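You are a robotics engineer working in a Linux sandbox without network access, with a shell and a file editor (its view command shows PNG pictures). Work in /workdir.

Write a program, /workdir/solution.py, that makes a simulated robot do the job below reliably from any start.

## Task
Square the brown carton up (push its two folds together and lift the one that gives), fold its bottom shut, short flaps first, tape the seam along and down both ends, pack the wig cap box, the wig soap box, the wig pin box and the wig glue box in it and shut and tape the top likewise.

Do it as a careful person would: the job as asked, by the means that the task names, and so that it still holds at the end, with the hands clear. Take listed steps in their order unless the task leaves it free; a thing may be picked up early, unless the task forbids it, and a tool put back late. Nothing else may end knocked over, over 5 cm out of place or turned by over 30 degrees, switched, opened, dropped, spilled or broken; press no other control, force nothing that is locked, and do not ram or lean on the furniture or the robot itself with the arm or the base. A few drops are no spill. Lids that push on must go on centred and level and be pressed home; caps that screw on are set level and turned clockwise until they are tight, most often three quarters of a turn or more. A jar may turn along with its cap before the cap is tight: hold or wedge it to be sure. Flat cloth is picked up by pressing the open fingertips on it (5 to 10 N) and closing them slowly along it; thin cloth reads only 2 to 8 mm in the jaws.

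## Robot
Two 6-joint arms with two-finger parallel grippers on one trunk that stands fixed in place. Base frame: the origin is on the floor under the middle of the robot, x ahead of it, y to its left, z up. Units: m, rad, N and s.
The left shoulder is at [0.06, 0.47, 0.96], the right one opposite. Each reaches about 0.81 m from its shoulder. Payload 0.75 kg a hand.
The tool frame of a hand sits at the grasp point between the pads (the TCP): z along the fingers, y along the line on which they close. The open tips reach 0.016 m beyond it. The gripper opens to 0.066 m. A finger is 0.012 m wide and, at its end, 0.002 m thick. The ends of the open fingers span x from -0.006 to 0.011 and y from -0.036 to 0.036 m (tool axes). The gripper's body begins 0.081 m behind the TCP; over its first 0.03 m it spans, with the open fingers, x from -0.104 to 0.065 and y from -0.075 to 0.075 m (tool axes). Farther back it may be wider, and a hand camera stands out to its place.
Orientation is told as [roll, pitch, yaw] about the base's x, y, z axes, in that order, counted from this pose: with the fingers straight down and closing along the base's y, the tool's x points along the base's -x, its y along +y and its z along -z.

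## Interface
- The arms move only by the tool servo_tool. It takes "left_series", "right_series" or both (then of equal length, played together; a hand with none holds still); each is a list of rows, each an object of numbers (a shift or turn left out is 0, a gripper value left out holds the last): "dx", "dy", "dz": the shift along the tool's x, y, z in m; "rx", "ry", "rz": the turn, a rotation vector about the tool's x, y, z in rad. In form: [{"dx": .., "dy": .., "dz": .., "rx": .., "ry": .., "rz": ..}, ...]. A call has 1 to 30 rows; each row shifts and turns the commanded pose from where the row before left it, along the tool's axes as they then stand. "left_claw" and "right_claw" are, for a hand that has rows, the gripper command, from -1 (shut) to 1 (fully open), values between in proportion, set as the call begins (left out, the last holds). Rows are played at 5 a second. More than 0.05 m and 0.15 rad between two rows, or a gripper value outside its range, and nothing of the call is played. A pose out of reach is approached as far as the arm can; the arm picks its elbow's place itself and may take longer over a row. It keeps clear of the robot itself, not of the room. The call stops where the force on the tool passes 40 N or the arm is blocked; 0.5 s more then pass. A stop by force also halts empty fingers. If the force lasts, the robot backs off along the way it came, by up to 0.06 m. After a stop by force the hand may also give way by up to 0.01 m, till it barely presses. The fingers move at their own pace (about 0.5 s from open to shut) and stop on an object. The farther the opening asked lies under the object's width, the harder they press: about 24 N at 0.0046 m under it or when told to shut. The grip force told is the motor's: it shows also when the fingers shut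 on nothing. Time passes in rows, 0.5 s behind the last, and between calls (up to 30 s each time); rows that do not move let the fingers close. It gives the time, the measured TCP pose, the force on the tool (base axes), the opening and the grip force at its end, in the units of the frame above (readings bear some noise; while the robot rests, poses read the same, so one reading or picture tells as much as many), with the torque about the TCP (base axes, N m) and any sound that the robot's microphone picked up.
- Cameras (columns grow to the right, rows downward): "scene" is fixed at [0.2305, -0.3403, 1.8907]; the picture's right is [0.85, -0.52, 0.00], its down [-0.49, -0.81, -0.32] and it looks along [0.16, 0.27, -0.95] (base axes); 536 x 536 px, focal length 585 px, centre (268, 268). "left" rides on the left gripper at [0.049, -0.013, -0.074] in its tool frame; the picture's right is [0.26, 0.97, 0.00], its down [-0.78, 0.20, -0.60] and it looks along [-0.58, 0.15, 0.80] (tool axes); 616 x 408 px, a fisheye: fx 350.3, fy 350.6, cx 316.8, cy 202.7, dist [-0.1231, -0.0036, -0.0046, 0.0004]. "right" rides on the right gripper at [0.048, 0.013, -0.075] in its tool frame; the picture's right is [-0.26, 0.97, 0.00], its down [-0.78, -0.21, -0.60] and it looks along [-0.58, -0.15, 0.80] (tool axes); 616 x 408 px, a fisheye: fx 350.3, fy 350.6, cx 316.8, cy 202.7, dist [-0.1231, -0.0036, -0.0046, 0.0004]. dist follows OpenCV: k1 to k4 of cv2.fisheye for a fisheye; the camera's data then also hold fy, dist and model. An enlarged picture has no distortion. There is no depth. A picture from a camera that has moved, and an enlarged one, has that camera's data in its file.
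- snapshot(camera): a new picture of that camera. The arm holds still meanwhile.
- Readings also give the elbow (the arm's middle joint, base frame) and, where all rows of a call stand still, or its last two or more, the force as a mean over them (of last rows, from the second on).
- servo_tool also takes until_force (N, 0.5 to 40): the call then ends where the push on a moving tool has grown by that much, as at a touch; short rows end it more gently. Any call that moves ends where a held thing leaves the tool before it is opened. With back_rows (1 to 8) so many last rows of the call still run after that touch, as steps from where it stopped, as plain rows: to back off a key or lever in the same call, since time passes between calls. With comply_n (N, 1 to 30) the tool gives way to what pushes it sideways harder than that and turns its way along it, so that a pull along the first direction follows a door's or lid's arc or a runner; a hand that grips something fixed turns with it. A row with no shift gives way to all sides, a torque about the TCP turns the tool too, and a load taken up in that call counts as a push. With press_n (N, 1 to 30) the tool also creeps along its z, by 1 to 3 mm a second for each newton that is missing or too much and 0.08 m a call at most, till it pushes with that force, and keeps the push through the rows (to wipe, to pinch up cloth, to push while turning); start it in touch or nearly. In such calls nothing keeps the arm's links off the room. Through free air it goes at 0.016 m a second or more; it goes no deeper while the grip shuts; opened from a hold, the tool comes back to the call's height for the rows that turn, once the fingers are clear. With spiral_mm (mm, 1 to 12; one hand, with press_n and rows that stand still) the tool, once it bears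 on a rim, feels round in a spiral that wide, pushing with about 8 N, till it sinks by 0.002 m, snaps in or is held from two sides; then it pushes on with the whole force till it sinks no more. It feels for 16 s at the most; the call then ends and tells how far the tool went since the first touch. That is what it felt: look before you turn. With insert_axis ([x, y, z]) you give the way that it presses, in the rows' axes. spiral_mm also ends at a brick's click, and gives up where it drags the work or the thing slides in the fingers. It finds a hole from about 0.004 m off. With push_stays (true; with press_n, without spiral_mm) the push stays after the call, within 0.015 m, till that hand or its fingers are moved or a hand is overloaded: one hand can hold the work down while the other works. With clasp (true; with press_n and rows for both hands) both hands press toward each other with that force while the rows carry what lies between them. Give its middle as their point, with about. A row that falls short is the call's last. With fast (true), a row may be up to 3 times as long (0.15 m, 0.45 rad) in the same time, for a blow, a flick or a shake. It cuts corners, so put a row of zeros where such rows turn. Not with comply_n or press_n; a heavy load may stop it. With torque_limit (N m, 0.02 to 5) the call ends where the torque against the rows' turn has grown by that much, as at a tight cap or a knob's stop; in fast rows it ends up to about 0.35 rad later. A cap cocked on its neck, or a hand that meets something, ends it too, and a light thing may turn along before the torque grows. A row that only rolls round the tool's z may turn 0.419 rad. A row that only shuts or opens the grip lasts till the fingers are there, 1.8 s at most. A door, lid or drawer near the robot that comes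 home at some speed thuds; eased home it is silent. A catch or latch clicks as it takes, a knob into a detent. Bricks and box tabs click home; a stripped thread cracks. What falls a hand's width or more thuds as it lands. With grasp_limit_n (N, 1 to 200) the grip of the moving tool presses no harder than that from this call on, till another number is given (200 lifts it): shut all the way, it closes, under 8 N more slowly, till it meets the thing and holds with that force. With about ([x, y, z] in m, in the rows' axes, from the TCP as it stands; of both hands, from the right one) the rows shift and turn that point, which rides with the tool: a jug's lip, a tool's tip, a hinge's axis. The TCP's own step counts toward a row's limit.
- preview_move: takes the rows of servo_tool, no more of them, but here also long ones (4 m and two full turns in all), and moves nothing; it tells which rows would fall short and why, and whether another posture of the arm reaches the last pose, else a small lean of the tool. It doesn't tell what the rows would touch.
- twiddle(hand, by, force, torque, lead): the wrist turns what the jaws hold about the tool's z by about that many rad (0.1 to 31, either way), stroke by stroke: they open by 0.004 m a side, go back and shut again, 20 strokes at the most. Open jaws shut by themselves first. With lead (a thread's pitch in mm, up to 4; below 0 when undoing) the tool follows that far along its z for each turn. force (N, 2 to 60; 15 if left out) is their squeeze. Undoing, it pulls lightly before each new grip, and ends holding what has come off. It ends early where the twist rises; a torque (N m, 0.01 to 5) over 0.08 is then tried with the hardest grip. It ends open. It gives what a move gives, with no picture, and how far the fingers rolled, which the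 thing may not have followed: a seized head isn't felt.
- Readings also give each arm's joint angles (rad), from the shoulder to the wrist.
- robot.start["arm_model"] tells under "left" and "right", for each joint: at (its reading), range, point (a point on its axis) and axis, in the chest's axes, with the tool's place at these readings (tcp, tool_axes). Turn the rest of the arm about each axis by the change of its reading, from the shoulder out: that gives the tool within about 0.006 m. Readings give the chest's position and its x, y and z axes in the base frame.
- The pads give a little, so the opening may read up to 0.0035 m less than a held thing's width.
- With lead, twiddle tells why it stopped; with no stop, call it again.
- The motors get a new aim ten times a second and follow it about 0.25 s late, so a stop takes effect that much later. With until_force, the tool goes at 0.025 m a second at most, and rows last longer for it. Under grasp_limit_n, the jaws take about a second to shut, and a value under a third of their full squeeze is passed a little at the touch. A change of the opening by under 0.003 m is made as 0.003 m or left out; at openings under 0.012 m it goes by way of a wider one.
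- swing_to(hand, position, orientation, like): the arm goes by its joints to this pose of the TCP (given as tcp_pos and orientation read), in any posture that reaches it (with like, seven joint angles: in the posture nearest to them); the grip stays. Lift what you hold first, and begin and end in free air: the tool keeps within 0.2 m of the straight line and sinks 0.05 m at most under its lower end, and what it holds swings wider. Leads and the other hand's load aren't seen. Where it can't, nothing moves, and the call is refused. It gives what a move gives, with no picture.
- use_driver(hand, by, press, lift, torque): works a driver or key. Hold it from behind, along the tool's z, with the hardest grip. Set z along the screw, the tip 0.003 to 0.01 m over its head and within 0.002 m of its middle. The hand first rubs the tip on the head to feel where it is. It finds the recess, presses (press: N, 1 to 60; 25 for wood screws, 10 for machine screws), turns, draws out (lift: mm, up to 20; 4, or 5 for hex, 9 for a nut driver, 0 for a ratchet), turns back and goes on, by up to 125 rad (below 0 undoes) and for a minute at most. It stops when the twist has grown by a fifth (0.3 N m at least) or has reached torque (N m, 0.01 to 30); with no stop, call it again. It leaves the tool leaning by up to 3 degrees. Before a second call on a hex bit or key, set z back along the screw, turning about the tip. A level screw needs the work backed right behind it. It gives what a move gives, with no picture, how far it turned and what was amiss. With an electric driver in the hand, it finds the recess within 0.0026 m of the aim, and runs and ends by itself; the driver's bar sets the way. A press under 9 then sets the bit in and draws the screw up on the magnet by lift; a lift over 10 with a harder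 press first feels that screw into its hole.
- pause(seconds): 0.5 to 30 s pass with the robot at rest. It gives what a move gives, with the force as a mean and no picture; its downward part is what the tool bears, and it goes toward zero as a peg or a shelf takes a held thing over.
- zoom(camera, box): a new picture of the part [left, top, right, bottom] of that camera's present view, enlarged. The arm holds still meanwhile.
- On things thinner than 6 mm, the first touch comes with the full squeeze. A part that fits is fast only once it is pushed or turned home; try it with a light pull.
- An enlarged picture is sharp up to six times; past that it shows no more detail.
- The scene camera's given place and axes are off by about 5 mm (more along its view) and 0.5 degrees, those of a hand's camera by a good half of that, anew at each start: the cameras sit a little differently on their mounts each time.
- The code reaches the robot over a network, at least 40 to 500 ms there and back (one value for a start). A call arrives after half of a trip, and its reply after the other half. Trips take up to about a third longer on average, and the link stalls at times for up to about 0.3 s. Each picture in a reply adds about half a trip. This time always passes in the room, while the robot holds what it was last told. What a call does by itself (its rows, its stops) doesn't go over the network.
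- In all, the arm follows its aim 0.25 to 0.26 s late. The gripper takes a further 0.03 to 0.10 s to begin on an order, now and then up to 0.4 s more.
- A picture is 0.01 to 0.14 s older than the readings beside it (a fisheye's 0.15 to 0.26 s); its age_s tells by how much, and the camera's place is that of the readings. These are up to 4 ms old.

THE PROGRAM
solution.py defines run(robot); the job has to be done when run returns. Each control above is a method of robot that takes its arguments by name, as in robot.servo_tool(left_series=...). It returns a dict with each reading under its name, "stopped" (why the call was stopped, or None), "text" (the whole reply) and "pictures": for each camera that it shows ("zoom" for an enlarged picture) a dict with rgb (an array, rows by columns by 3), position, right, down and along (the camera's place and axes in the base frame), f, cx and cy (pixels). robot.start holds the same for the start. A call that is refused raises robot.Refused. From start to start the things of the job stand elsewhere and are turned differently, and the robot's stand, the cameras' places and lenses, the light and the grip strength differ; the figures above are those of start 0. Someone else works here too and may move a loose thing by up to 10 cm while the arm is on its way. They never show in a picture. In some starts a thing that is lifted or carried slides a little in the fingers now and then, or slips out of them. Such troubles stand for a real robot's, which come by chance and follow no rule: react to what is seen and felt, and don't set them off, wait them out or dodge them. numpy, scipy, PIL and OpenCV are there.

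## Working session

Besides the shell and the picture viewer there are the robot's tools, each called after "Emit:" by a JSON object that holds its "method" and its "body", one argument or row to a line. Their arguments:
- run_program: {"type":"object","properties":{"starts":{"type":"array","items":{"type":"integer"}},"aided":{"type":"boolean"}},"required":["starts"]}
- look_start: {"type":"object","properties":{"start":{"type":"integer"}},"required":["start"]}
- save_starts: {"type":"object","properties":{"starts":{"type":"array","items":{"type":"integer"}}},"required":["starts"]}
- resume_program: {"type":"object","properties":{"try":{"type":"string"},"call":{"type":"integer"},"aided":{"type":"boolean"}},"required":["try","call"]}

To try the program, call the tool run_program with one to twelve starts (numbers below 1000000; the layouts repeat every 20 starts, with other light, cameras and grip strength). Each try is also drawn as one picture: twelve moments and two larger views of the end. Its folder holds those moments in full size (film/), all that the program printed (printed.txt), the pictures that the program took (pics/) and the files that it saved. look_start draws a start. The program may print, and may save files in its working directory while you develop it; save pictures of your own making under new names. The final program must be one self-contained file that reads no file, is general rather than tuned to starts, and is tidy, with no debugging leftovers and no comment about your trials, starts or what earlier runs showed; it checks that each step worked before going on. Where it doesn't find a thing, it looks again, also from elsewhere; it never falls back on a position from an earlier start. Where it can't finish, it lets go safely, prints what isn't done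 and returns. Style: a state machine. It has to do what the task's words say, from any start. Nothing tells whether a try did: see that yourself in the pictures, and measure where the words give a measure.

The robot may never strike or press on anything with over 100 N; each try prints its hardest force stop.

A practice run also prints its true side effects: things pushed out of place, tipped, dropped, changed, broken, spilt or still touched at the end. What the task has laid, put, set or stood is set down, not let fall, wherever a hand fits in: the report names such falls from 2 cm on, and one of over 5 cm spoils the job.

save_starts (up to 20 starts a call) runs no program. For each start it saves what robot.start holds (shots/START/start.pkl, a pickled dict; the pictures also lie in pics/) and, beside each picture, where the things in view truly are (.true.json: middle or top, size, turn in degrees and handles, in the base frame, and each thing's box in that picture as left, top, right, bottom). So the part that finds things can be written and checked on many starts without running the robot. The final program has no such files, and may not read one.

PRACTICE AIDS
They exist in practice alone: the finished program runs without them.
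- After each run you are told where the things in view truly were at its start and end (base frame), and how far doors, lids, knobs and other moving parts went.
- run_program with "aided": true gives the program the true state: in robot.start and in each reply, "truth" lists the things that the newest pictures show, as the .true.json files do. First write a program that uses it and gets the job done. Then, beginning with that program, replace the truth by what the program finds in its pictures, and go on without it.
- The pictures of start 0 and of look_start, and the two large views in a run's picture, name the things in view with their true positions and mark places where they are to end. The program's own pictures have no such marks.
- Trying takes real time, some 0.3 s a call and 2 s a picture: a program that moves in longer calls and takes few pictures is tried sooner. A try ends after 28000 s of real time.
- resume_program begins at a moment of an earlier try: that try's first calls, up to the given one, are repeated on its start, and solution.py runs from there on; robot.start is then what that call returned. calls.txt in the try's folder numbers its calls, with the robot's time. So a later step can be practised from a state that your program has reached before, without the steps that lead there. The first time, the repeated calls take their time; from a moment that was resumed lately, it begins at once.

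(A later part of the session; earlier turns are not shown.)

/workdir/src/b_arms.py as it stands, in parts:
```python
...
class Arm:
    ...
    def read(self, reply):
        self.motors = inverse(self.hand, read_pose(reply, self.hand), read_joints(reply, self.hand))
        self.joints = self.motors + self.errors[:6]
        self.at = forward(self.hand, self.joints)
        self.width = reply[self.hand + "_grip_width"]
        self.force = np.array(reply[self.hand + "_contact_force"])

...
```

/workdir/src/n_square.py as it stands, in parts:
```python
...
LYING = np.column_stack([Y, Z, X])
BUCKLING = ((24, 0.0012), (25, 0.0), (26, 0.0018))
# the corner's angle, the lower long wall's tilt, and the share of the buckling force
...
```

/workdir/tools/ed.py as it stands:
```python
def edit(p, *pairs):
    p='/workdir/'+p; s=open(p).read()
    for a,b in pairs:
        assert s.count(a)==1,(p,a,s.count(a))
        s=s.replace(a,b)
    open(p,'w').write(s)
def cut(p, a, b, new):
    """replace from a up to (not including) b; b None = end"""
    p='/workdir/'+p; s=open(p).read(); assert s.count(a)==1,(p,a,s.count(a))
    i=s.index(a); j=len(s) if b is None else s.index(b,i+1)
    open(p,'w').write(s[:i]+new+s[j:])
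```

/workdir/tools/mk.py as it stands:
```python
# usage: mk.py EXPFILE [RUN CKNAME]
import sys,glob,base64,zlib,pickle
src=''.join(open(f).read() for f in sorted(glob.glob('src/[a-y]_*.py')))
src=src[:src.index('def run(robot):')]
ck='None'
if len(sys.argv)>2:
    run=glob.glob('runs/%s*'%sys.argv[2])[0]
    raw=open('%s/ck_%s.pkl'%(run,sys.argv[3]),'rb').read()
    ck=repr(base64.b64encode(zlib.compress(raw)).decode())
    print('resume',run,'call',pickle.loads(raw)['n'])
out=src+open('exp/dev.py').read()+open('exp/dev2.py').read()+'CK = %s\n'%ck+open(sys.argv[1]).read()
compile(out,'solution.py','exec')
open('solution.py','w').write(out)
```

```bash
cd /workdir && cat src/b_arms.py
```

```text
# ---------------------------------------------------------------- motion

STIFFNESS = np.array([140.0, 110.0, 380.0, 60.0, 120.0, 20.0])
JAW = 0.066
TIP = 0.016
TABLE = 0.74


class Trouble(Exception):
    """A step did not work out."""


class Cramped(Trouble):
    """An arm lacks the reach or the room for a step."""


def yielding(hand, q, T):
    """How far each joint sags under the arm's weight, and how far its friction holds it back."""
    base, top = rot(Z, q[0]), shoulder(hand)
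    out = base[:, 0]
    elbow = top + base @ rot(Y, q[1]) @ [ELBOW_SET, 0, UPPER]
    wrist, palm = T[:3, 3] - HAND * T[:3, 2], T[:3, 3] - 0.1 * T[:3, 2]
    fore = base @ rot(Y, q[1] + q[2])
    droop = np.cross(T[:3, 2], -Z)
    at_shoulder = ((palm - top) + 0.8 * (wrist - top) + 0.9 * (elbow - top)) @ out
    at_elbow = ((palm - elbow) + 0.6 * (wrist - elbow)) @ out
    sag = [0, 1 + 22.5 * at_shoulder, 14 * at_elbow, 6.5 * droop @ fore[:, 2], 4 * droop @ (fore @ rot(Z, q[3]))[:, 1], 0]
    friction = [3, 6.4 + 14.5 * abs(at_shoulder), 4.6 + 7 * abs(at_elbow), 4.5, 4, 3]
    return np.array(sag) / 1000, np.array(friction) / 1000


def torques(hand, q, T, force):
    """The joint torques with which the tool exerts a force."""
    base, top, tip = rot(Z, q[0]), shoulder(hand), T[:3, 3]
    elbow = top + base @ rot(Y, q[1]) @ [ELBOW_SET, 0, UPPER]
    wrist, fore = tip - HAND * T[:3, 2], base @ rot(Y, q[1] + q[2])
    axes = [Z, base[:, 1], base[:, 1], fore[:, 2], (fore @ rot(Z, q[3]))[:, 1], T[:3, 2]]
    return np.array([a @ np.cross(tip - p, force) for a, p in zip(axes, [top, top, elbow, wrist, wrist, wrist])])


class Arm:
    """What was commanded of one arm and where it is; errors holds its joints' offsets and those of its camera's mount."""

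    def __init__(self, hand):
        self.hand = hand
        self.errors = np.zeros(12)
        self.lead = np.zeros(6)
        self.trim = np.zeros(6)
        self.push = np.zeros(3)
        self.sent = self.goal = self.q = None

    def read(self, reply):
        self.motors = inverse(self.hand, read_pose(reply, self.hand), read_joints(reply, self.hand))
        self.joints = self.motors + self.errors[:6]
        self.at = forward(self.hand, self.joints)
        self.width = reply[self.hand + "_grip_width"]
        self.force = np.array(reply[self.hand + "_contact_force"])

    def motors_for(self, q):
        """The angles to ask of the motors so that the joints come to rest at q."""
        return q - self.errors[:6] - yielding(self.hand, q, forward(self.hand, q))[0]

    def command_for(self, T):
        """The pose to ask for so that the arm, held back by its friction, comes to T."""
        q = inverse(self.hand, T, self.q)
        self.friction = yielding(self.hand, q, T)[1]
        self.lead = np.clip(self.lead + 5.0 * (q - self.q), -self.friction, self.friction)
        self.trim *= np.exp(-np.abs(q - self.q).max() / 0.3)
        self.q, self.goal = q, T
        give = torques(self.hand, q, T, self.push) / STIFFNESS
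        return forward(self.hand, self.motors_for(q) + give + self.lead + self.trim)

    def restart(self, sent):
        """Go on from where the arm is, given what it was last commanded."""
        self.sent, self.goal, self.q = sent, self.at, self.joints
        self.lead, self.trim, self.push = np.zeros(6), np.zeros(6), np.zeros(3)

    def yield_to(self, T):
        """Take the pose at which the arm has been stopped for its goal."""
        self.goal, self.q, self.lead = T, inverse(self.hand, T, self.q), np.zeros(6)

    def miss(self):
        return self.at[:3, 3] - self.goal[:3, 3]


class Body:
    """Both arms, moved along paths that are given in the base frame."""

    def __init__(self, robot):
        self.robot = robot
        self.arms = {hand: Arm(hand) for hand in HANDS}
        self.take(robot.start)

    def __getitem__(self, hand):
        return self.arms[hand]

    def take(self, reply):
        self.reply = reply
        for arm in self.arms.values():
            arm.read(reply)
        return reply

    def correct(self, errors):
        """Reckon with these errors of the arms from now on."""
        for hand, arm in self.arms.items():
            arm.errors = errors[hand]
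            arm.read(self.reply)
            arm.restart(arm.sent)

    def swing(self, hand, posture):
        """Go by the joints to a posture; afterwards the commanded pose is known exactly."""
        arm = self[hand]
        q = arm.motors_for(posture)
        sent = forward(hand, q)
        s = -SIDE[hand]
        angles = Rotation.from_matrix(sent[:3, :3] @ DOWN).as_euler("xyz")
        self.take(self.robot.swing_to(hand=hand, position=sent[:3, 3].tolist(), orientation=angles.tolist(),
                                      like=np.insert(q * [s, 1, 1, s, 1, s], 2, 0.0).tolist()))
        arm.restart(sent)
        self.halt_if_stopped([hand])

    def halt_if_stopped(self, hands):
        if self.reply["stopped"]:
            for hand in hands:
                self[hand].restart(forward(hand, self[hand].motors_for(self[hand].joints)))
            raise Trouble("a move was stopped: %s" % self.reply["stopped"])

    def play(self, commands, claws, **options):
        """Send commanded poses as rows, with more rows put in where a step is too long for one."""
        legs = {hand: list(zip([self[hand].sent] + path, path)) for hand, path in commands.items()}
        parts = [int(max(max(d / 0.045, a / 0.14) for d, a in (gap(*leg) for leg in step))) + 1 for step in zip(*legs.values())]
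        commands = {hand: [blend(A, B, (k + 1) / n) for (A, B), n in zip(legs[hand], parts) for k in range(n)] for hand in legs}
        count = sum(parts)
        for first in range(0, count, 30):
            call = dict(options)
            for hand, path in commands.items():
                arm, part = self[hand], path[first:first + 30]
                call[hand + "_series"] = rows_for(arm.sent, part)
                arm.sent = part[-1]
                if hand in claws:
                    call[hand + "_claw"] = float(np.clip(2 * claws[hand] / JAW - 1, -1, 1))
            self.take(self.robot.servo_tool(**call))
            self.halt_if_stopped(commands)

    def move(self, speed=0.12, claws=None, push=None, rows=1, **paths):
        """Run hands through equally many poses, in step with each other.

        push gives the force that a hand is to exert: one for the end of its path, or one for each pose.
        """
        paths = {h: [self[h].goal] + (p if isinstance(p, list) else [p]) for h, p in paths.items()}
        legs = len(next(iter(paths.values()))) - 1
        cost = [max(max(d / (0.2 * speed), a / min(0.1, speed)) for d, a in (gap(p[i], p[i + 1]) for p in paths.values()))
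                for i in range(legs)]
        marks = np.r_[0, np.cumsum(np.array(cost) + 1e-6)]
        for slower in (1, 2, 4):
            shares = np.linspace(0, 1, slower * max(int(np.ceil(marks[-1])), rows) + 1)[1:]
            places = np.interp(shares * marks[-1], marks, np.arange(legs + 1))
            steps = np.minimum(places.astype(int), legs - 1)
            tracks = {h: [blend(p[i], p[i + 1], at - i) for i, at in zip(steps, places)] for h, p in paths.items()}
            joints = np.array([follow(hand, self[hand].q, track) for hand, track in tracks.items()])
            jump = np.abs(np.diff(joints, axis=1)).max()
            if jump < 0.3:
                break
        if jump > 0.45 or min(room(q) for q in joints[:, 1:].reshape(-1, 6)) < 0:
            raise Cramped("an arm can't go through its path")
        commands = {}
        for hand, track in tracks.items():
            arm = self[hand]
            forces = np.vstack([arm.push, (push or {}).get(hand, arm.push)])
            commands[hand] = []
            for at, T in zip(places if len(forces) > 2 else shares, track):
                arm.push = np.array([np.interp(at, np.arange(len(forces)), f) for f in forces.T])
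                commands[hand].append(arm.command_for(T))
        self.play(commands, claws or {})

    def settle(self, *hands, within=0.0015, tries=3):
        """Work off what the free hands still lack of their goals."""
        for _ in range(tries):
            commands = {}
            for hand in hands:
                arm = self[hand]
                if np.linalg.norm(arm.miss()) > within:
                    lack = arm.q - arm.joints
                    turned = (lack * arm.lead < 0) & (np.abs(lack) > 0.002)
                    arm.trim += np.clip(lack, -0.03, 0.03) * np.where(turned, 0.5, 1.0)
                    arm.lead = np.where(turned, np.sign(lack) * arm.friction * 0.8, arm.lead)
                    commands[hand] = [arm.command_for(arm.goal)] * 2
            if not commands:
                return
            self.play(commands, {})

    def land(self, **pushes):
        """Let hands that hover just over something sink onto it under a push alone, and take where they are for their goals."""
        self.move(push=pushes, rows=4, **{hand: self[hand].goal for hand in pushes})
        for hand in pushes:
            arm = self[hand]
            arm.yield_to(shifted(arm.goal, apply(arm.at, TIP * Z) - apply(arm.goal, TIP * Z)))

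    def grip(self, rows=4, limit=None, **widths):
        options = {} if limit is None else {"grasp_limit_n": limit}
        self.play({hand: [self[hand].sent] * rows for hand in widths}, widths, **options)

    def ease(self, *hands):
        """Stop pushing, and take the hands' present poses for their goals."""
        for hand in hands:
            self[hand].yield_to(self[hand].at)
            self[hand].push = max(self[hand].push[2], 0) * Z
        self.play({hand: [self[hand].command_for(self[hand].goal)] * 2 for hand in hands}, {})
```

```bash
cd /workdir && python3 - <<'E'
exec(open('/workdir/tools/ed.py').read())
edit('src/n_square.py',("BUCKLING = ((24, 0.0012), (25, 0.0), (26, 0.0018))","BUCKLING = ((24, 0.0002), (25, -0.0004), (26, 0.0012))"))
E
python3 tools/mk.py exp/x1.py && cat exp/x1.py | head -3
```

```text
(no output)
```

Emit:
{"method": "run_program", "body": {
  "starts": [63,66,51,68,61,54,62,73,77,59,70,69],
  "aided": true
}}

```text
start 63: the program ran to its end; ended at 1252 s after 602 calls; force stops 0; side effects: none; picture: runs/104_start63/film.png
truly, at the start (base frame, m): brown carton middle [0.5, 0.265, 0.742], turned -90.0 degrees; wig cap box middle [0.386, -0.088, 0.761], turned -92.0 degrees; brown carton inside top [0.455, 0.265, 0.818], turned -90.0 degrees; wig soap box middle [0.472, -0.087, 0.76], turned -90.0 degrees; wig pin box middle [0.554, -0.087, 0.758], turned -89.0 degrees; wig glue box middle [0.626, -0.086, 0.759], turned -87.0 degrees; red tape gun middle [0.502, 0.509, 0.773], turned -2.0 degrees; brown carton left bottom flap middle [0.415, 0.3, 0.748], turned to 0.0 degrees (shut 90.0, open 0.0); brown carton left wall middle [0.5, 0.3, 0.748], turned to 2.0 degrees (shut 90.0, open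 0.0); packing tray middle [0.506, 0.509, 0.745], turned -92.0 degrees; brown carton front bottom flap middle [0.411, 0.265, 0.742], turned to 0.0 degrees (shut 90.0, open 0.0); brown carton left top flap middle [0.585, 0.3, 0.748], turned to 0.0 degrees (shut 90.0, open 0.0); brown carton front top flap middle [0.589, 0.265, 0.742], turned to 0.0 degrees (shut 90.0, open 0.0); brown carton back bottom flap middle [0.411, 0.115, 0.751], turned to 0.0 degrees (shut 90.0, open 0.0); order tray middle [0.506, -0.087, 0.745], turned -90.0 degrees; brown carton back wall middle [0.5, 0.115, 0.751], turned to 178.0 degrees (shut 90.0, open 0.0)
truly, at the end (base frame, m): brown carton middle [0.343, 0.194, 0.792], turned 31.0 degrees; brown carton left top flap middle [0.322, 0.093, 0.839], turned to 90.0 degrees (shut 90.0, open 0.0); brown carton right top flap middle [0.449, 0.167, 0.839], turned to 90.0 degrees (shut 90.0, open 0.0); brown carton left wall middle [0.29, 0.072, 0.792], turned to 87.5 degrees (shut 90.0, open 0.0); brown carton right wall middle [0.481, 0.188, 0.792], turned to 87.5 degrees (shut 90.0, open 0.0); brown carton front top flap middle [0.363, 0.161, 0.843], turned to 90.3 degrees (shut 90.0, open 0.0); brown carton back top flap middle [0.408, 0.099, 0.843], turned to 90.3 degrees (shut 90.0, open 0.0); red tape gun middle [0.491, 0.514, 0.773], turned 0.0 degrees; packing tray middle [0.506, 0.509, 0.745], turned -92.0 degrees; brown carton back wall middle [0.428, 0.066, 0.792], turned to 92.5 degrees (shut 90.0, open 0.0); order tray middle [0.505, -0.088, 0.745], turned -89.0 degrees; carton leaflet middle [0.838, 0.232, 0.873], turned -98.0 degrees
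truly, parts that move: brown carton left bottom flap turns from 90 (shut) to 0 (open) degrees: 0 at the start, 0 to 144.6 on the way, 89.7 at the end; brown carton left wall turns from 90 (shut) to 0 (open) degrees: 2 at the start, 2 to 135 on the way, 87.5 at the end; brown carton front bottom flap turns from 90 (shut) to 0 (open) degrees: 0 at the start, -0.1 to 90.4 on the way, 90 at the end; brown carton left top flap turns from 90 (shut) to 0 (open) degrees: 0 at the start, -1.4 to 146.3 on the way, 90 at the end; brown carton front top flap turns from 90 (shut) to 0 (open) degrees: 0 at the start, -74.7 to 90.4 on the way, 90.3 at the end; brown carton back bottom flap turns from 90 (shut) to 0 (open) degrees: 0 at the start, -17.8 to 90.4 on the way, 90 at the end; brown carton back wall turns from 90 (shut) to 0 (open) degrees: 178 at the start, 45 to 178 on the way, 92.5 at the end; brown carton back top flap turns from 90 (shut) to 0 (open) degrees: 0 at the start, -73.4 to 90.3 on the way, 90.3 at the end
END done 2 0

start 66: the program ran to its end; ended at 1148 s after 619 calls; force stops 0; side effects: none; picture: runs/104_start66/film.png
truly, at the start (base frame, m): brown carton middle [0.35, 0.265, 0.742], turned -90.0 degrees; wig cap box middle [0.219, -0.114, 0.761], turned -91.0 degrees; brown carton inside top [0.305, 0.265, 0.818], turned -90.0 degrees; wig soap box middle [0.305, -0.112, 0.76], turned -89.0 degrees; wig pin box middle [0.387, -0.109, 0.758], turned -87.0 degrees; wig glue box middle [0.459, -0.107, 0.759], turned -86.0 degrees; order tray middle [0.339, -0.111, 0.745], turned -88.0 degrees; brown carton left wall middle [0.35, 0.3, 0.748], turned to 2.0 degrees (shut 90.0, open 0.0); brown carton back wall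 middle [0.35, 0.115, 0.751], turned to 178.0 degrees (shut 90.0, open 0.0); brown carton right bottom flap middle [0.265, 0.08, 0.744], turned to -0.0 degrees (shut 90.0, open 0.0); brown carton left top flap middle [0.435, 0.3, 0.748], turned to 0.0 degrees (shut 90.0, open 0.0); brown carton left bottom flap middle [0.265, 0.3, 0.748], turned to 0.0 degrees (shut 90.0, open 0.0); brown carton back top flap middle [0.439, 0.115, 0.751], turned to 0.0 degrees (shut 90.0, open 0.0); brown carton back bottom flap middle [0.261, 0.115, 0.751], turned to 0.0 degrees (shut 90.0, open 0.0); red tape gun middle [0.362, 0.507, 0.773], turned -2.0 degrees; brown carton front top flap middle [0.439, 0.265, 0.742], turned to 0.0 degrees (shut 90.0, open 0.0)
truly, at the end (base frame, m): brown carton middle [0.341, 0.177, 0.792], turned 29.0 degrees; brown carton left top flap middle [0.317, 0.077, 0.839], turned to 90.1 degrees (shut 90.0, open 0.0); brown carton right top flap middle [0.447, 0.147, 0.839], turned to 90.0 degrees (shut 90.0, open 0.0); brown carton left wall middle [0.284, 0.057, 0.792], turned to 87.4 degrees (shut 90.0, open 0.0); brown carton right wall middle [0.479, 0.167, 0.792], turned to 87.4 degrees (shut 90.0, open 0.0); order tray middle [0.339, -0.11, 0.745], turned -88.0 degrees; brown carton front top flap middle [0.36, 0.144, 0.843], turned to 90.3 degrees (shut 90.0, open 0.0); carton leaflet middle [0.674, 0.241, 0.873], turned -93.0 degrees; brown carton back top flap middle [0.404, 0.08, 0.843], turned to 90.3 degrees (shut 90.0, open 0.0); red tape gun middle [0.352, 0.508, 0.773], turned 0.0 degrees; brown carton back wall middle [0.422, 0.047, 0.792], turned to 92.6 degrees (shut 90.0, open 0.0); packing tray middle [0.367, 0.507, 0.745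], turned -92.0 degrees
truly, parts that move: brown carton left wall turns from 90 (shut) to 0 (open) degrees: 2 at the start, 2 to 135 on the way, 87.4 at the end; brown carton back wall turns from 90 (shut) to 0 (open) degrees: 178 at the start, 45 to 178 on the way, 92.6 at the end; brown carton right bottom flap turns from 90 (shut) to 0 (open) degrees: -0 at the start, -0 to 150.2 on the way, 89.8 at the end; brown carton left top flap turns from 90 (shut) to 0 (open) degrees: 0 at the start, 0 to 146.3 on the way, 90.1 at the end; brown carton left bottom flap turns from 90 (shut) to 0 (open) degrees: 0 at the start, 0 to 153 on the way, 89.7 at the end; brown carton back top flap turns from 90 (shut) to 0 (open) degrees: 0 at the start, -68.9 to 90.3 on the way, 90.3 at the end; brown carton back bottom flap turns from 90 (shut) to 0 (open) degrees: 0 at the start, -26.4 to 90.4 on the way, 90 at the end; brown carton front top flap turns from 90 (shut) to 0 (open) degrees: 0 at the start, -73.5 to 90.3 on the way, 90.3 at the end
END done 2 0

start 51: the program ran to its end; ended at 398 s after 190 calls; force stops 0; side effects: none; picture: runs/104_start51/film.png
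truly, at the start (base frame, m): wig cap box middle [0.383, -0.179, 0.761], turned -101.0 degrees; brown carton inside top [0.455, 0.215, 0.818], turned -90.0 degrees; wig soap box middle [0.468, -0.192, 0.76], turned -99.0 degrees; wig pin box middle [0.549, -0.204, 0.758], turned -98.0 degrees; wig glue box middle [0.62, -0.215, 0.759], turned -96.0 degrees; brown carton front bottom flap middle [0.411, 0.215, 0.742], turned to 0.0 degrees (shut 90.0, open 0.0); brown carton left bottom flap middle [0.415, 0.25, 0.748], turned to 0.0 degrees (shut 90.0, open 0.0); brown carton back bottom flap middle [0.411, 0.065, 0.751], turned to 0.0 degrees (shut 90.0, open 0.0); brown carton left wall middle [0.5, 0.25, 0.748], turned to 2.0 degrees (shut 90.0, open 0.0); brown carton right bottom flap middle [0.415, 0.03, 0.744], turned to -0.0 degrees (shut 90.0, open 0.0); brown carton back wall middle [0.5, 0.065, 0.751], turned to 178.0 degrees (shut 90.0, open 0.0); brown carton right wall middle [0.5, 0.03, 0.744], turned to 2.0 degrees (shut 90.0, open 0.0); brown carton left top flap middle [0.585, 0.25, 0.748], turned to 0.0 degrees (shut 90.0, open 0.0); brown carton front top flap middle [0.589, 0.215, 0.742], turned to 0.0 degrees (shut 90.0, open 0.0); brown carton back top flap middle [0.589, 0.065, 0.751], turned to 0.0 degrees (shut 90.0, open 0.0); brown carton right top flap middle [0.585, 0.03, 0.744], turned to -0.0 degrees (shut 90.0, open 0.0)
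truly, at the end (base frame, m): brown carton middle [0.422, 0.187, 0.742], turned -91.0 degrees; wig cap box middle [0.383, -0.179, 0.761], turned -101.0 degrees; brown carton inside top [0.378, 0.187, 0.818], turned -91.0 degrees; wig soap box middle [0.468, -0.192, 0.76], turned -99.0 degrees; wig pin box middle [0.549, -0.204, 0.758], turned -98.0 degrees; wig glue box middle [0.62, -0.215, 0.759], turned -96.0 degrees; brown carton left bottom flap middle [0.338, 0.223, 0.748], turned to 0.4 degrees (shut 90.0, open 0.0); brown carton right bottom flap middle [0.334, 0.003, 0.744], turned to 0.0 degrees (shut 90.0, open 0.0); brown carton left wall middle [0.423, 0.222, 0.748], turned to 2.0 degrees (shut 90.0, open 0.0); brown carton back bottom flap middle [0.331, 0.038, 0.751], turned to 0.4 degrees (shut 90.0, open 0.0); brown carton right wall middle [0.419, 0.001, 0.744], turned to 2.0 degrees (shut 90.0, open 0.0); brown carton front bottom flap middle [0.333, 0.188, 0.742], turned to 0.0 degrees (shut 90.0, open 0.0); brown carton back wall middle [0.42, 0.037, 0.751], turned to 178.0 degrees (shut 90.0, open 0.0); red tape gun middle [0.511, 0.477, 0.773], turned 7.0 degrees; order tray middle [0.501, -0.197, 0.745], turned -99.0 degrees; packing tray middle [0.516, 0.477, 0.745], turned -83.0 degrees
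truly, parts that move: brown carton front bottom flap turns from 90 (shut) to 0 (open) degrees: 0 at the start, 0 to 0.1 on the way, 0 at the end; brown carton left bottom flap turns from 90 (shut) to 0 (open) degrees: 0 at the start, 0 to 0.4 on the way, 0.4 at the end; brown carton back bottom flap turns from 90 (shut) to 0 (open) degrees: 0 at the start, 0 to 0.5 on the way, 0.4 at the end; brown carton left wall turns from 90 (shut) to 0 (open) degrees: 2 at the start, 2 to 2 on the way, 2 at the end; brown carton right bottom flap turns from 90 (shut) to 0 (open) degrees: -0 at the start, -0.1 to -0 on the way, 0 at the end; brown carton back wall turns from 90 (shut) to 0 (open) degrees: 178 at the start, 178 to 178 on the way, 178 at the end; brown carton right wall turns from 90 (shut) to 0 (open) degrees: 2 at the start, 2 to 2 on the way, 2 at the end; brown carton left top flap turns from 90 (shut) to 0 (open) degrees: 0 at the start, 0 to 0.4 on the way, 0.4 at the end
Stopped before 'square_up' (last trouble: the flat carton doesn't open). Not done: shutting and taping the bottom, packing the wig cap box, packing the wig soap box, packing the wig pin box, packing the wig glue box, shutting and taping the top.
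END square_up 0 4

start 68: the program ran to its end; ended at 1133 s after 580 calls; force stops 0; side effects: none; picture: runs/104_start68/film.png
truly, at the start (base frame, m): brown carton middle [0.45, 0.215, 0.742], turned -90.0 degrees; wig cap box middle [0.336, -0.218, 0.761], turned -80.0 degrees; brown carton inside top [0.405, 0.215, 0.818], turned -90.0 degrees; wig soap box middle [0.42, -0.2, 0.76], turned -78.0 degrees; wig pin box middle [0.5, -0.182, 0.758], turned -77.0 degrees; wig glue box middle [0.571, -0.167, 0.759], turned -75.0 degrees; brown carton back bottom flap middle [0.361, 0.065, 0.751], turned to 0.0 degrees (shut 90.0, open 0.0); brown carton left bottom flap middle [0.365, 0.25, 0.748], turned to 0.0 degrees (shut 90.0, open 0.0); brown carton front bottom flap middle [0.361, 0.215, 0.742], turned to 0.0 degrees (shut 90.0, open 0.0); order tray middle [0.454, -0.193, 0.745], turned -78.0 degrees; brown carton left wall middle [0.45, 0.25, 0.748], turned to 2.0 degrees (shut 90.0, open 0.0); brown carton back wall middle [0.45, 0.065, 0.751], turned to 178.0 degrees (shut 90.0, open 0.0); brown carton left top flap middle [0.535, 0.25, 0.748], turned to 0.0 degrees (shut 90.0, open 0.0); brown carton front top flap middle [0.539, 0.215, 0.742], turned to 0.0 degrees (shut 90.0, open 0.0); brown carton back top flap middle [0.539, 0.065, 0.751], turned to 0.0 degrees (shut 90.0, open 0.0); red tape gun middle [0.458, 0.477, 0.773], turned -8.0 degrees
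truly, at the end (base frame, m): brown carton middle [0.337, 0.171, 0.792], turned 31.0 degrees; brown carton left top flap middle [0.314, 0.069, 0.839], turned to 90.2 degrees (shut 90.0, open 0.0); brown carton right top flap middle [0.442, 0.143, 0.839], turned to 90.0 degrees (shut 90.0, open 0.0); brown carton left wall middle [0.282, 0.049, 0.792], turned to 88.1 degrees (shut 90.0, open 0.0); brown carton right wall middle [0.474, 0.164, 0.792], turned to 88.1 degrees (shut 90.0, open 0.0); red tape gun middle [0.448, 0.478, 0.773], turned -8.0 degrees; brown carton front top flap middle [0.356, 0.138, 0.843], turned to 90.3 degrees (shut 90.0, open 0.0); brown carton back top flap middle [0.4, 0.074, 0.843], turned to 90.3 degrees (shut 90.0, open 0.0); packing tray middle [0.462, 0.476, 0.745], turned -98.0 degrees; brown carton back wall middle [0.42, 0.041, 0.792], turned to 91.9 degrees (shut 90.0, open 0.0); order tray middle [0.454, -0.192, 0.745], turned -78.0 degrees; carton leaflet middle [0.792, 0.179, 0.873], turned -82.0 degrees
truly, parts that move: brown carton back bottom flap turns from 90 (shut) to 0 (open) degrees: 0 at the start, -6.5 to 90.4 on the way, 90 at the end; brown carton left bottom flap turns from 90 (shut) to 0 (open) degrees: 0 at the start, 0 to 151.7 on the way, 89.7 at the end; brown carton front bottom flap turns from 90 (shut) to 0 (open) degrees: 0 at the start, 0 to 90.5 on the way, 90 at the end; brown carton left wall turns from 90 (shut) to 0 (open) degrees: 2 at the start, 2 to 135 on the way, 88.1 at the end; brown carton back wall turns from 90 (shut) to 0 (open) degrees: 178 at the start, 45 to 178 on the way, 91.9 at the end; brown carton left top flap turns from 90 (shut) to 0 (open) degrees: 0 at the start, 0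 to 146.3 on the way, 90.2 at the end; brown carton front top flap turns from 90 (shut) to 0 (open) degrees: 0 at the start, -73.1 to 90.3 on the way, 90.3 at the end; brown carton back top flap turns from 90 (shut) to 0 (open) degrees: 0 at the start, -72.7 to 90.4 on the way, 90.3 at the end
END done 2 0

start 61: the program ran to its end; ended at 1209 s after 610 calls; force stops 0; side effects: none; picture: runs/104_start61/film.png
truly, at the start (base frame, m): wig cap box middle [0.233, -0.265, 0.761], turned -90.0 degrees; brown carton inside top [0.305, 0.165, 0.818], turned -90.0 degrees; wig soap box middle [0.319, -0.262, 0.76], turned -89.0 degrees; wig pin box middle [0.401, -0.259, 0.758], turned -87.0 degrees; wig glue box middle [0.473, -0.256, 0.759], turned -86.0 degrees; order tray middle [0.353, -0.261, 0.745], turned -88.0 degrees; brown carton left wall middle [0.35, 0.2, 0.748], turned to 2.0 degrees (shut 90.0, open 0.0); brown carton back wall middle [0.35, 0.015, 0.751], turned to 178.0 degrees (shut 90.0, open 0.0); brown carton front bottom flap middle [0.261, 0.165, 0.742], turned to 0.0 degrees (shut 90.0, open 0.0); brown carton left bottom flap middle [0.265, 0.2, 0.748], turned to 0.0 degrees (shut 90.0, open 0.0); brown carton back bottom flap middle [0.261, 0.015, 0.751], turned to 0.0 degrees (shut 90.0, open 0.0); brown carton front top flap middle [0.439, 0.165, 0.742], turned to 0.0 degrees (shut 90.0, open 0.0); brown carton left top flap middle [0.435, 0.2, 0.748], turned to 0.0 degrees (shut 90.0, open 0.0); brown carton back top flap middle [0.439, 0.015, 0.751], turned to 0.0 degrees (shut 90.0, open 0.0); brown carton right wall middle [0.35, -0.02, 0.744], turned to 2.0 degrees (shut 90.0, open 0.0); brown carton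 right bottom flap middle [0.265, -0.02, 0.744], turned to -0.0 degrees (shut 90.0, open 0.0)
truly, at the end (base frame, m): brown carton middle [0.346, 0.171, 0.792], turned 30.0 degrees; brown carton left top flap middle [0.322, 0.07, 0.839], turned to 90.0 degrees (shut 90.0, open 0.0); brown carton right top flap middle [0.451, 0.141, 0.839], turned to 90.0 degrees (shut 90.0, open 0.0); brown carton left wall middle [0.289, 0.05, 0.792], turned to 87.7 degrees (shut 90.0, open 0.0); red tape gun middle [0.344, 0.446, 0.773], turned 5.0 degrees; brown carton right wall middle [0.484, 0.161, 0.792], turned to 87.7 degrees (shut 90.0, open 0.0); brown carton front top flap middle [0.365, 0.138, 0.843], turned to 90.3 degrees (shut 90.0, open 0.0); brown carton back top flap middle [0.408, 0.073, 0.843], turned to 90.3 degrees (shut 90.0, open 0.0); packing tray middle [0.361, 0.442, 0.745], turned -89.0 degrees; brown carton back wall middle [0.427, 0.04, 0.792], turned to 92.3 degrees (shut 90.0, open 0.0); order tray middle [0.353, -0.261, 0.745], turned -88.0 degrees; carton leaflet middle [0.66, 0.11, 0.873], turned -81.0 degrees
truly, parts that move: brown carton left wall turns from 90 (shut) to 0 (open) degrees: 2 at the start, 2 to 135 on the way, 87.7 at the end; brown carton back wall turns from 90 (shut) to 0 (open) degrees: 178 at the start, 45 to 178 on the way, 92.3 at the end; brown carton front bottom flap turns from 90 (shut) to 0 (open) degrees: 0 at the start, -5.3 to 90.4 on the way, 90 at the end; brown carton left bottom flap turns from 90 (shut) to 0 (open) degrees: 0 at the start, 0 to 147.9 on the way, 89.7 at the end; brown carton back bottom flap turns from 90 (shut) to 0 (open) degrees: 0 at the start, -10.5 to 90.4 on the way, 90 at the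 end; brown carton front top flap turns from 90 (shut) to 0 (open) degrees: 0 at the start, -69.4 to 90.3 on the way, 90.3 at the end; brown carton left top flap turns from 90 (shut) to 0 (open) degrees: 0 at the start, -0.2 to 146.4 on the way, 90 at the end; brown carton back top flap turns from 90 (shut) to 0 (open) degrees: 0 at the start, -75.8 to 90.3 on the way, 90.3 at the end
END done 2 0

start 54: the program ran to its end; ended at 1034 s after 590 calls; force stops 0; side effects: none; picture: runs/104_start54/film.png
truly, at the start (base frame, m): brown carton middle [0.5, 0.115, 0.742], turned -90.0 degrees; wig cap box middle [0.378, -0.249, 0.761], turned -89.0 degrees; brown carton inside top [0.455, 0.115, 0.818], turned -90.0 degrees; wig soap box middle [0.464, -0.244, 0.76], turned -87.0 degrees; wig pin box middle [0.546, -0.24, 0.758], turned -86.0 degrees; wig glue box middle [0.618, -0.235, 0.759], turned -84.0 degrees; brown carton back bottom flap middle [0.411, -0.035, 0.751], turned to 0.0 degrees (shut 90.0, open 0.0); brown carton left bottom flap middle [0.415, 0.15, 0.748], turned to 0.0 degrees (shut 90.0, open 0.0); brown carton front bottom flap middle [0.411, 0.115, 0.742], turned to 0.0 degrees (shut 90.0, open 0.0); brown carton back wall middle [0.5, -0.035, 0.751], turned to 178.0 degrees (shut 90.0, open 0.0); order tray middle [0.498, -0.242, 0.745], turned -87.0 degrees; brown carton left wall middle [0.5, 0.15, 0.748], turned to 2.0 degrees (shut 90.0, open 0.0); brown carton back top flap middle [0.589, -0.035, 0.751], turned to 0.0 degrees (shut 90.0, open 0.0)
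truly, at the end (base frame, m): brown carton middle [0.347, 0.171, 0.792], turned 28.0 degrees; red tape gun middle [0.491, 0.376, 0.773], turned 2.0 degrees; packing tray middle [0.506, 0.378, 0.745], turned -89.0 degrees; brown carton left top flap middle [0.321, 0.072, 0.839], turned to 90.0 degrees (shut 90.0, open 0.0); brown carton right top flap middle [0.452, 0.139, 0.839], turned to 90.1 degrees (shut 90.0, open 0.0); brown carton right wall middle [0.485, 0.158, 0.792], turned to 87.4 degrees (shut 90.0, open 0.0); brown carton left wall middle [0.288, 0.052, 0.792], turned to 87.4 degrees (shut 90.0, open 0.0); brown carton front top flap middle [0.365, 0.138, 0.843], turned to 90.3 degrees (shut 90.0, open 0.0); brown carton back top flap middle [0.407, 0.073, 0.843], turned to 90.3 degrees (shut 90.0, open 0.0); brown carton back wall middle [0.425, 0.039, 0.792], turned to 92.6 degrees (shut 90.0, open 0.0); order tray middle [0.498, -0.242, 0.745], turned -87.0 degrees
truly, parts that move: brown carton back bottom flap turns from 90 (shut) to 0 (open) degrees: 0 at the start, -29 to 90.3 on the way, 90 at the end; brown carton left bottom flap turns from 90 (shut) to 0 (open) degrees: 0 at the start, 0 to 150.3 on the way, 89.7 at the end; brown carton front bottom flap turns from 90 (shut) to 0 (open) degrees: 0 at the start, 0 to 90.4 on the way, 90 at the end; brown carton back wall turns from 90 (shut) to 0 (open) degrees: 178 at the start, 45 to 178 on the way, 92.6 at the end; brown carton left wall turns from 90 (shut) to 0 (open) degrees: 2 at the start, 2 to 135 on the way, 87.4 at the end; brown carton back top flap turns from 90 (shut) to 0 (open) degrees: 0 at the start, -70.1 to 90.3 on the way, 90.3 at the end; brown carton left top flap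 turns from 90 (shut) to 0 (open) degrees: 0 at the start, 0 to 146.5 on the way, 90 at the end; brown carton front top flap turns from 90 (shut) to 0 (open) degrees: 0 at the start, -72.6 to 90.3 on the way, 90.3 at the end
END done 2 0

start 62: the program ran to its end; ended at 1201 s after 624 calls; force stops 0; side effects: none; picture: runs/104_start62/film.png
truly, at the start (base frame, m): brown carton middle [0.5, 0.065, 0.742], turned -90.0 degrees; wig cap box middle [0.386, -0.372, 0.761], turned -78.0 degrees; brown carton inside top [0.455, 0.065, 0.818], turned -90.0 degrees; wig soap box middle [0.47, -0.351, 0.76], turned -76.0 degrees; wig pin box middle [0.549, -0.331, 0.758], turned -75.0 degrees; wig glue box middle [0.619, -0.313, 0.759], turned -73.0 degrees; brown carton left bottom flap middle [0.415, 0.1, 0.748], turned to 0.0 degrees (shut 90.0, open 0.0); brown carton front bottom flap middle [0.411, 0.065, 0.742], turned to 0.0 degrees (shut 90.0, open 0.0); brown carton left wall middle [0.5, 0.1, 0.748], turned to 2.0 degrees (shut 90.0, open 0.0); brown carton back bottom flap middle [0.411, -0.085, 0.751], turned to 0.0 degrees (shut 90.0, open 0.0); order tray middle [0.503, -0.343, 0.745], turned -76.0 degrees; brown carton right bottom flap middle [0.415, -0.12, 0.744], turned to -0.0 degrees (shut 90.0, open 0.0); brown carton back wall middle [0.5, -0.085, 0.751], turned to 178.0 degrees (shut 90.0, open 0.0); brown carton left top flap middle [0.585, 0.1, 0.748], turned to 0.0 degrees (shut 90.0, open 0.0); brown carton front top flap middle [0.589, 0.065, 0.742], turned to 0.0 degrees (shut 90.0, open 0.0); red tape gun middle [0.505, 0.308, 0.773], turned -1.0 degrees
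truly, at the end (base frame, m): brown carton middle [0.36, 0.139, 0.792], turned 31.0 degrees; red tape gun middle [0.498, 0.301, 0.773], turned 0.0 degrees; packing tray middle [0.51, 0.308, 0.745], turned -91.0 degrees; brown carton left top flap middle [0.339, 0.038, 0.839], turned to 90.1 degrees (shut 90.0, open 0.0); brown carton right top flap middle [0.466, 0.112, 0.839], turned to 90.0 degrees (shut 90.0, open 0.0); brown carton left wall middle [0.307, 0.017, 0.792], turned to 87.5 degrees (shut 90.0, open 0.0); brown carton right wall middle [0.498, 0.133, 0.792], turned to 87.5 degrees (shut 90.0, open 0.0); brown carton front top flap middle [0.38, 0.106, 0.843], turned to 90.3 degrees (shut 90.0, open 0.0); brown carton back top flap middle [0.425, 0.044, 0.843], turned to 90.3 degrees (shut 90.0, open 0.0); brown carton back wall middle [0.445, 0.011, 0.792], turned to 92.5 degrees (shut 90.0, open 0.0); order tray middle [0.502, -0.343, 0.745], turned -76.0 degrees
truly, parts that move: brown carton left bottom flap turns from 90 (shut) to 0 (open) degrees: 0 at the start, 0 to 146.2 on the way, 89.7 at the end; brown carton front bottom flap turns from 90 (shut) to 0 (open) degrees: 0 at the start, -5 to 90.4 on the way, 90 at the end; brown carton left wall turns from 90 (shut) to 0 (open) degrees: 2 at the start, 2 to 135 on the way, 87.5 at the end; brown carton back bottom flap turns from 90 (shut) to 0 (open) degrees: 0 at the start, -12.8 to 90.4 on the way, 90 at the end; brown carton right bottom flap turns from 90 (shut) to 0 (open) degrees: -0 at the start, -0.1 to 149 on the way, 89.7 at the end; brown carton back wall turns from 90 (shut) to 0 (open) degrees: 178 at the start, 45 to 178 on the way, 92.5 at the end; brown carton left top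 flap turns from 90 (shut) to 0 (open) degrees: 0 at the start, 0 to 146.3 on the way, 90.1 at the end; brown carton front top flap turns from 90 (shut) to 0 (open) degrees: 0 at the start, -73 to 90.3 on the way, 90.3 at the end
END done 2 0

start 73: the program ran to its end; ended at 1101 s after 595 calls; force stops 0; side effects: none; picture: runs/104_start73/film.png
truly, at the start (base frame, m): brown carton middle [0.348, 0.165, 0.742], turned -90.0 degrees; wig cap box middle [0.25, -0.207, 0.761], turned -107.0 degrees; brown carton inside top [0.303, 0.165, 0.818], turned -90.0 degrees; wig soap box middle [0.333, -0.228, 0.76], turned -105.0 degrees; wig pin box middle [0.413, -0.249, 0.758], turned -103.0 degrees; wig glue box middle [0.482, -0.267, 0.759], turned -102.0 degrees; brown carton back wall middle [0.348, 0.015, 0.751], turned to 178.0 degrees (shut 90.0, open 0.0); order tray middle [0.366, -0.237, 0.745], turned -104.0 degrees; brown carton back bottom flap middle [0.259, 0.015, 0.751], turned to 0.0 degrees (shut 90.0, open 0.0); brown carton back top flap middle [0.436, 0.015, 0.751], turned to 0.0 degrees (shut 90.0, open 0.0); brown carton left bottom flap middle [0.263, 0.2, 0.748], turned to 0.0 degrees (shut 90.0, open 0.0); brown carton front bottom flap middle [0.259, 0.165, 0.742], turned to 0.0 degrees (shut 90.0, open 0.0); brown carton left wall middle [0.348, 0.2, 0.748], turned to 2.0 degrees (shut 90.0, open 0.0); brown carton left top flap middle [0.433, 0.2, 0.748], turned to 0.0 degrees (shut 90.0, open 0.0); brown carton front top flap middle [0.437, 0.165, 0.742], turned to 0.0 degrees (shut 90.0, open 0.0)
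truly, at the end (base frame, m): brown carton middle [0.341, 0.17, 0.792], turned 32.0 degrees; brown carton left top flap middle [0.322, 0.069, 0.839], turned to 90.1 degrees (shut 90.0, open 0.0); red tape gun middle [0.344, 0.441, 0.773], turned -5.0 degrees; brown carton right top flap middle [0.448, 0.145, 0.839], turned to 90.0 degrees (shut 90.0, open 0.0); brown carton left wall middle [0.29, 0.047, 0.792], turned to 87.4 degrees (shut 90.0, open 0.0); brown carton right wall middle [0.479, 0.166, 0.792], turned to 87.4 degrees (shut 90.0, open 0.0); packing tray middle [0.362, 0.436, 0.745], turned -95.0 degrees; brown carton front top flap middle [0.361, 0.137, 0.843], turned to 90.3 degrees (shut 90.0, open 0.0); brown carton back top flap middle [0.408, 0.076, 0.843], turned to 90.3 degrees (shut 90.0, open 0.0); brown carton back wall middle [0.428, 0.043, 0.792], turned to 92.6 degrees (shut 90.0, open 0.0); order tray middle [0.366, -0.237, 0.745], turned -104.0 degrees; carton leaflet middle [0.674, 0.137, 0.873], turned -95.0 degrees
truly, parts that move: brown carton back wall turns from 90 (shut) to 0 (open) degrees: 178 at the start, 45 to 178 on the way, 92.6 at the end; brown carton back bottom flap turns from 90 (shut) to 0 (open) degrees: 0 at the start, -6.4 to 90.3 on the way, 90 at the end; brown carton back top flap turns from 90 (shut) to 0 (open) degrees: 0 at the start, -73.4 to 90.3 on the way, 90.3 at the end; brown carton left bottom flap turns from 90 (shut) to 0 (open) degrees: 0 at the start, 0 to 146 on the way, 89.7 at the end; brown carton front bottom flap turns from 90 (shut) to 0 (open) degrees: 0 at the start, 0 to 90.3 on the way, 90 at the end; brown carton left wall turns from 90 (shut) to 0 (open) degrees: 2 at the start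, 2 to 135 on the way, 87.4 at the end; brown carton left top flap turns from 90 (shut) to 0 (open) degrees: 0 at the start, 0 to 146.5 on the way, 90.1 at the end; brown carton front top flap turns from 90 (shut) to 0 (open) degrees: 0 at the start, -73 to 90.4 on the way, 90.3 at the end
END done 2 0

start 77: the program ran to its end; ended at 1068 s after 596 calls; force stops 0; side effects: none; picture: runs/104_start77/film.png
truly, at the start (base frame, m): brown carton middle [0.35, 0.165, 0.742], turned -90.0 degrees; wig cap box middle [0.231, -0.233, 0.761], turned -102.0 degrees; brown carton inside top [0.305, 0.165, 0.818], turned -90.0 degrees; wig soap box middle [0.316, -0.248, 0.76], turned -101.0 degrees; wig pin box middle [0.396, -0.262, 0.758], turned -99.0 degrees; wig glue box middle [0.467, -0.274, 0.759], turned -97.0 degrees; brown carton left wall middle [0.35, 0.2, 0.748], turned to 2.0 degrees (shut 90.0, open 0.0); brown carton front bottom flap middle [0.261, 0.165, 0.742], turned to 0.0 degrees (shut 90.0, open 0.0); brown carton left bottom flap middle [0.265, 0.2, 0.748], turned to 0.0 degrees (shut 90.0, open 0.0); brown carton back wall middle [0.35, 0.015, 0.751], turned to 178.0 degrees (shut 90.0, open 0.0); brown carton back bottom flap middle [0.261, 0.015, 0.751], turned to 0.0 degrees (shut 90.0, open 0.0); brown carton front top flap middle [0.439, 0.165, 0.742], turned to 0.0 degrees (shut 90.0, open 0.0); brown carton left top flap middle [0.435, 0.2, 0.748], turned to 0.0 degrees (shut 90.0, open 0.0); brown carton back top flap middle [0.439, 0.015, 0.751], turned to 0.0 degrees (shut 90.0, open 0.0); brown carton right bottom flap middle [0.265, -0.02, 0.744], turned to -0.0 degrees (shut 90.0, open 0.0); order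 tray middle [0.349, -0.254, 0.745], turned -100.0 degrees
truly, at the end (base frame, m): brown carton middle [0.349, 0.171, 0.792], turned 30.0 degrees; red tape gun middle [0.347, 0.398, 0.773], turned 0.0 degrees; brown carton left top flap middle [0.324, 0.07, 0.839], turned to 90.1 degrees (shut 90.0, open 0.0); brown carton right top flap middle [0.453, 0.141, 0.839], turned to 90.0 degrees (shut 90.0, open 0.0); brown carton left wall middle [0.292, 0.05, 0.792], turned to 88.1 degrees (shut 90.0, open 0.0); brown carton right wall middle [0.486, 0.161, 0.792], turned to 88.1 degrees (shut 90.0, open 0.0); packing tray middle [0.359, 0.398, 0.745], turned -91.0 degrees; brown carton front top flap middle [0.368, 0.138, 0.843], turned to 90.3 degrees (shut 90.0, open 0.0); brown carton back top flap middle [0.41, 0.073, 0.843], turned to 90.3 degrees (shut 90.0, open 0.0); brown carton back wall middle [0.429, 0.04, 0.792], turned to 91.9 degrees (shut 90.0, open 0.0); order tray middle [0.349, -0.254, 0.745], turned -100.0 degrees; carton leaflet middle [0.685, 0.125, 0.873], turned -98.0 degrees
truly, parts that move: brown carton left wall turns from 90 (shut) to 0 (open) degrees: 2 at the start, 2 to 135 on the way, 88.1 at the end; brown carton front bottom flap turns from 90 (shut) to 0 (open) degrees: 0 at the start, 0 to 90.4 on the way, 90 at the end; brown carton left bottom flap turns from 90 (shut) to 0 (open) degrees: 0 at the start, 0 to 144.4 on the way, 89.7 at the end; brown carton back wall turns from 90 (shut) to 0 (open) degrees: 178 at the start, 45 to 178 on the way, 91.9 at the end; brown carton back bottom flap turns from 90 (shut) to 0 (open) degrees: 0 at the start, -6.8 to 90.4 on the way, 90 at the end; brown carton front top flap turns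 from 90 (shut) to 0 (open) degrees: 0 at the start, -73.1 to 90.4 on the way, 90.3 at the end; brown carton left top flap turns from 90 (shut) to 0 (open) degrees: 0 at the start, 0 to 146.5 on the way, 90.1 at the end; brown carton back top flap turns from 90 (shut) to 0 (open) degrees: 0 at the start, -74.1 to 90.3 on the way, 90.3 at the end
END done 2 0

start 59: the program ran to its end; ended at 1502 s after 662 calls; force stops 0; side effects: none; picture: runs/104_start59/film.png
truly, at the start (base frame, m): wig cap box middle [0.254, -0.259, 0.761], turned -90.0 degrees; brown carton inside top [0.305, 0.165, 0.818], turned -90.0 degrees; wig soap box middle [0.34, -0.256, 0.76], turned -89.0 degrees; wig pin box middle [0.422, -0.253, 0.758], turned -87.0 degrees; wig glue box middle [0.494, -0.251, 0.759], turned -86.0 degrees; brown carton left wall middle [0.35, 0.2, 0.748], turned to 2.0 degrees (shut 90.0, open 0.0); brown carton left bottom flap middle [0.265, 0.2, 0.748], turned to 0.0 degrees (shut 90.0, open 0.0); brown carton front bottom flap middle [0.261, 0.165, 0.742], turned to 0.0 degrees (shut 90.0, open 0.0); brown carton back wall middle [0.35, 0.015, 0.751], turned to 178.0 degrees (shut 90.0, open 0.0); brown carton left top flap middle [0.435, 0.2, 0.748], turned to 0.0 degrees (shut 90.0, open 0.0); brown carton back bottom flap middle [0.261, 0.015, 0.751], turned to 0.0 degrees (shut 90.0, open 0.0); brown carton front top flap middle [0.439, 0.165, 0.742], turned to 0.0 degrees (shut 90.0, open 0.0); brown carton back top flap middle [0.439, 0.015, 0.751], turned to 0.0 degrees (shut 90.0, open 0.0); order tray middle [0.374, -0.255, 0.745], turned -88.0 degrees; red tape gun middle [0.359, 0.444, 0.773], turned -11.0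 degrees; carton leaflet middle [0.697, 0.075, 0.873], turned -84.0 degrees
truly, at the end (base frame, m): brown carton middle [0.348, 0.177, 0.792], turned 28.0 degrees; brown carton left top flap middle [0.321, 0.077, 0.839], turned to 90.3 degrees (shut 90.0, open 0.0); brown carton right top flap middle [0.453, 0.143, 0.839], turned to 90.3 degrees (shut 90.0, open 0.0); brown carton left wall middle [0.288, 0.058, 0.792], turned to 87.4 degrees (shut 90.0, open 0.0); brown carton right wall middle [0.486, 0.162, 0.792], turned to 87.4 degrees (shut 90.0, open 0.0); red tape gun middle [0.346, 0.451, 0.773], turned -7.0 degrees; brown carton back top flap middle [0.408, 0.078, 0.843], turned to 90.3 degrees (shut 90.0, open 0.0); brown carton front top flap middle [0.366, 0.143, 0.843], turned to 90.3 degrees (shut 90.0, open 0.0); packing tray middle [0.364, 0.443, 0.745], turned -101.0 degrees; brown carton back wall middle [0.425, 0.044, 0.792], turned to 92.6 degrees (shut 90.0, open 0.0); order tray middle [0.374, -0.255, 0.745], turned -88.0 degrees; carton leaflet middle [0.697, 0.075, 0.873], turned -84.0 degrees
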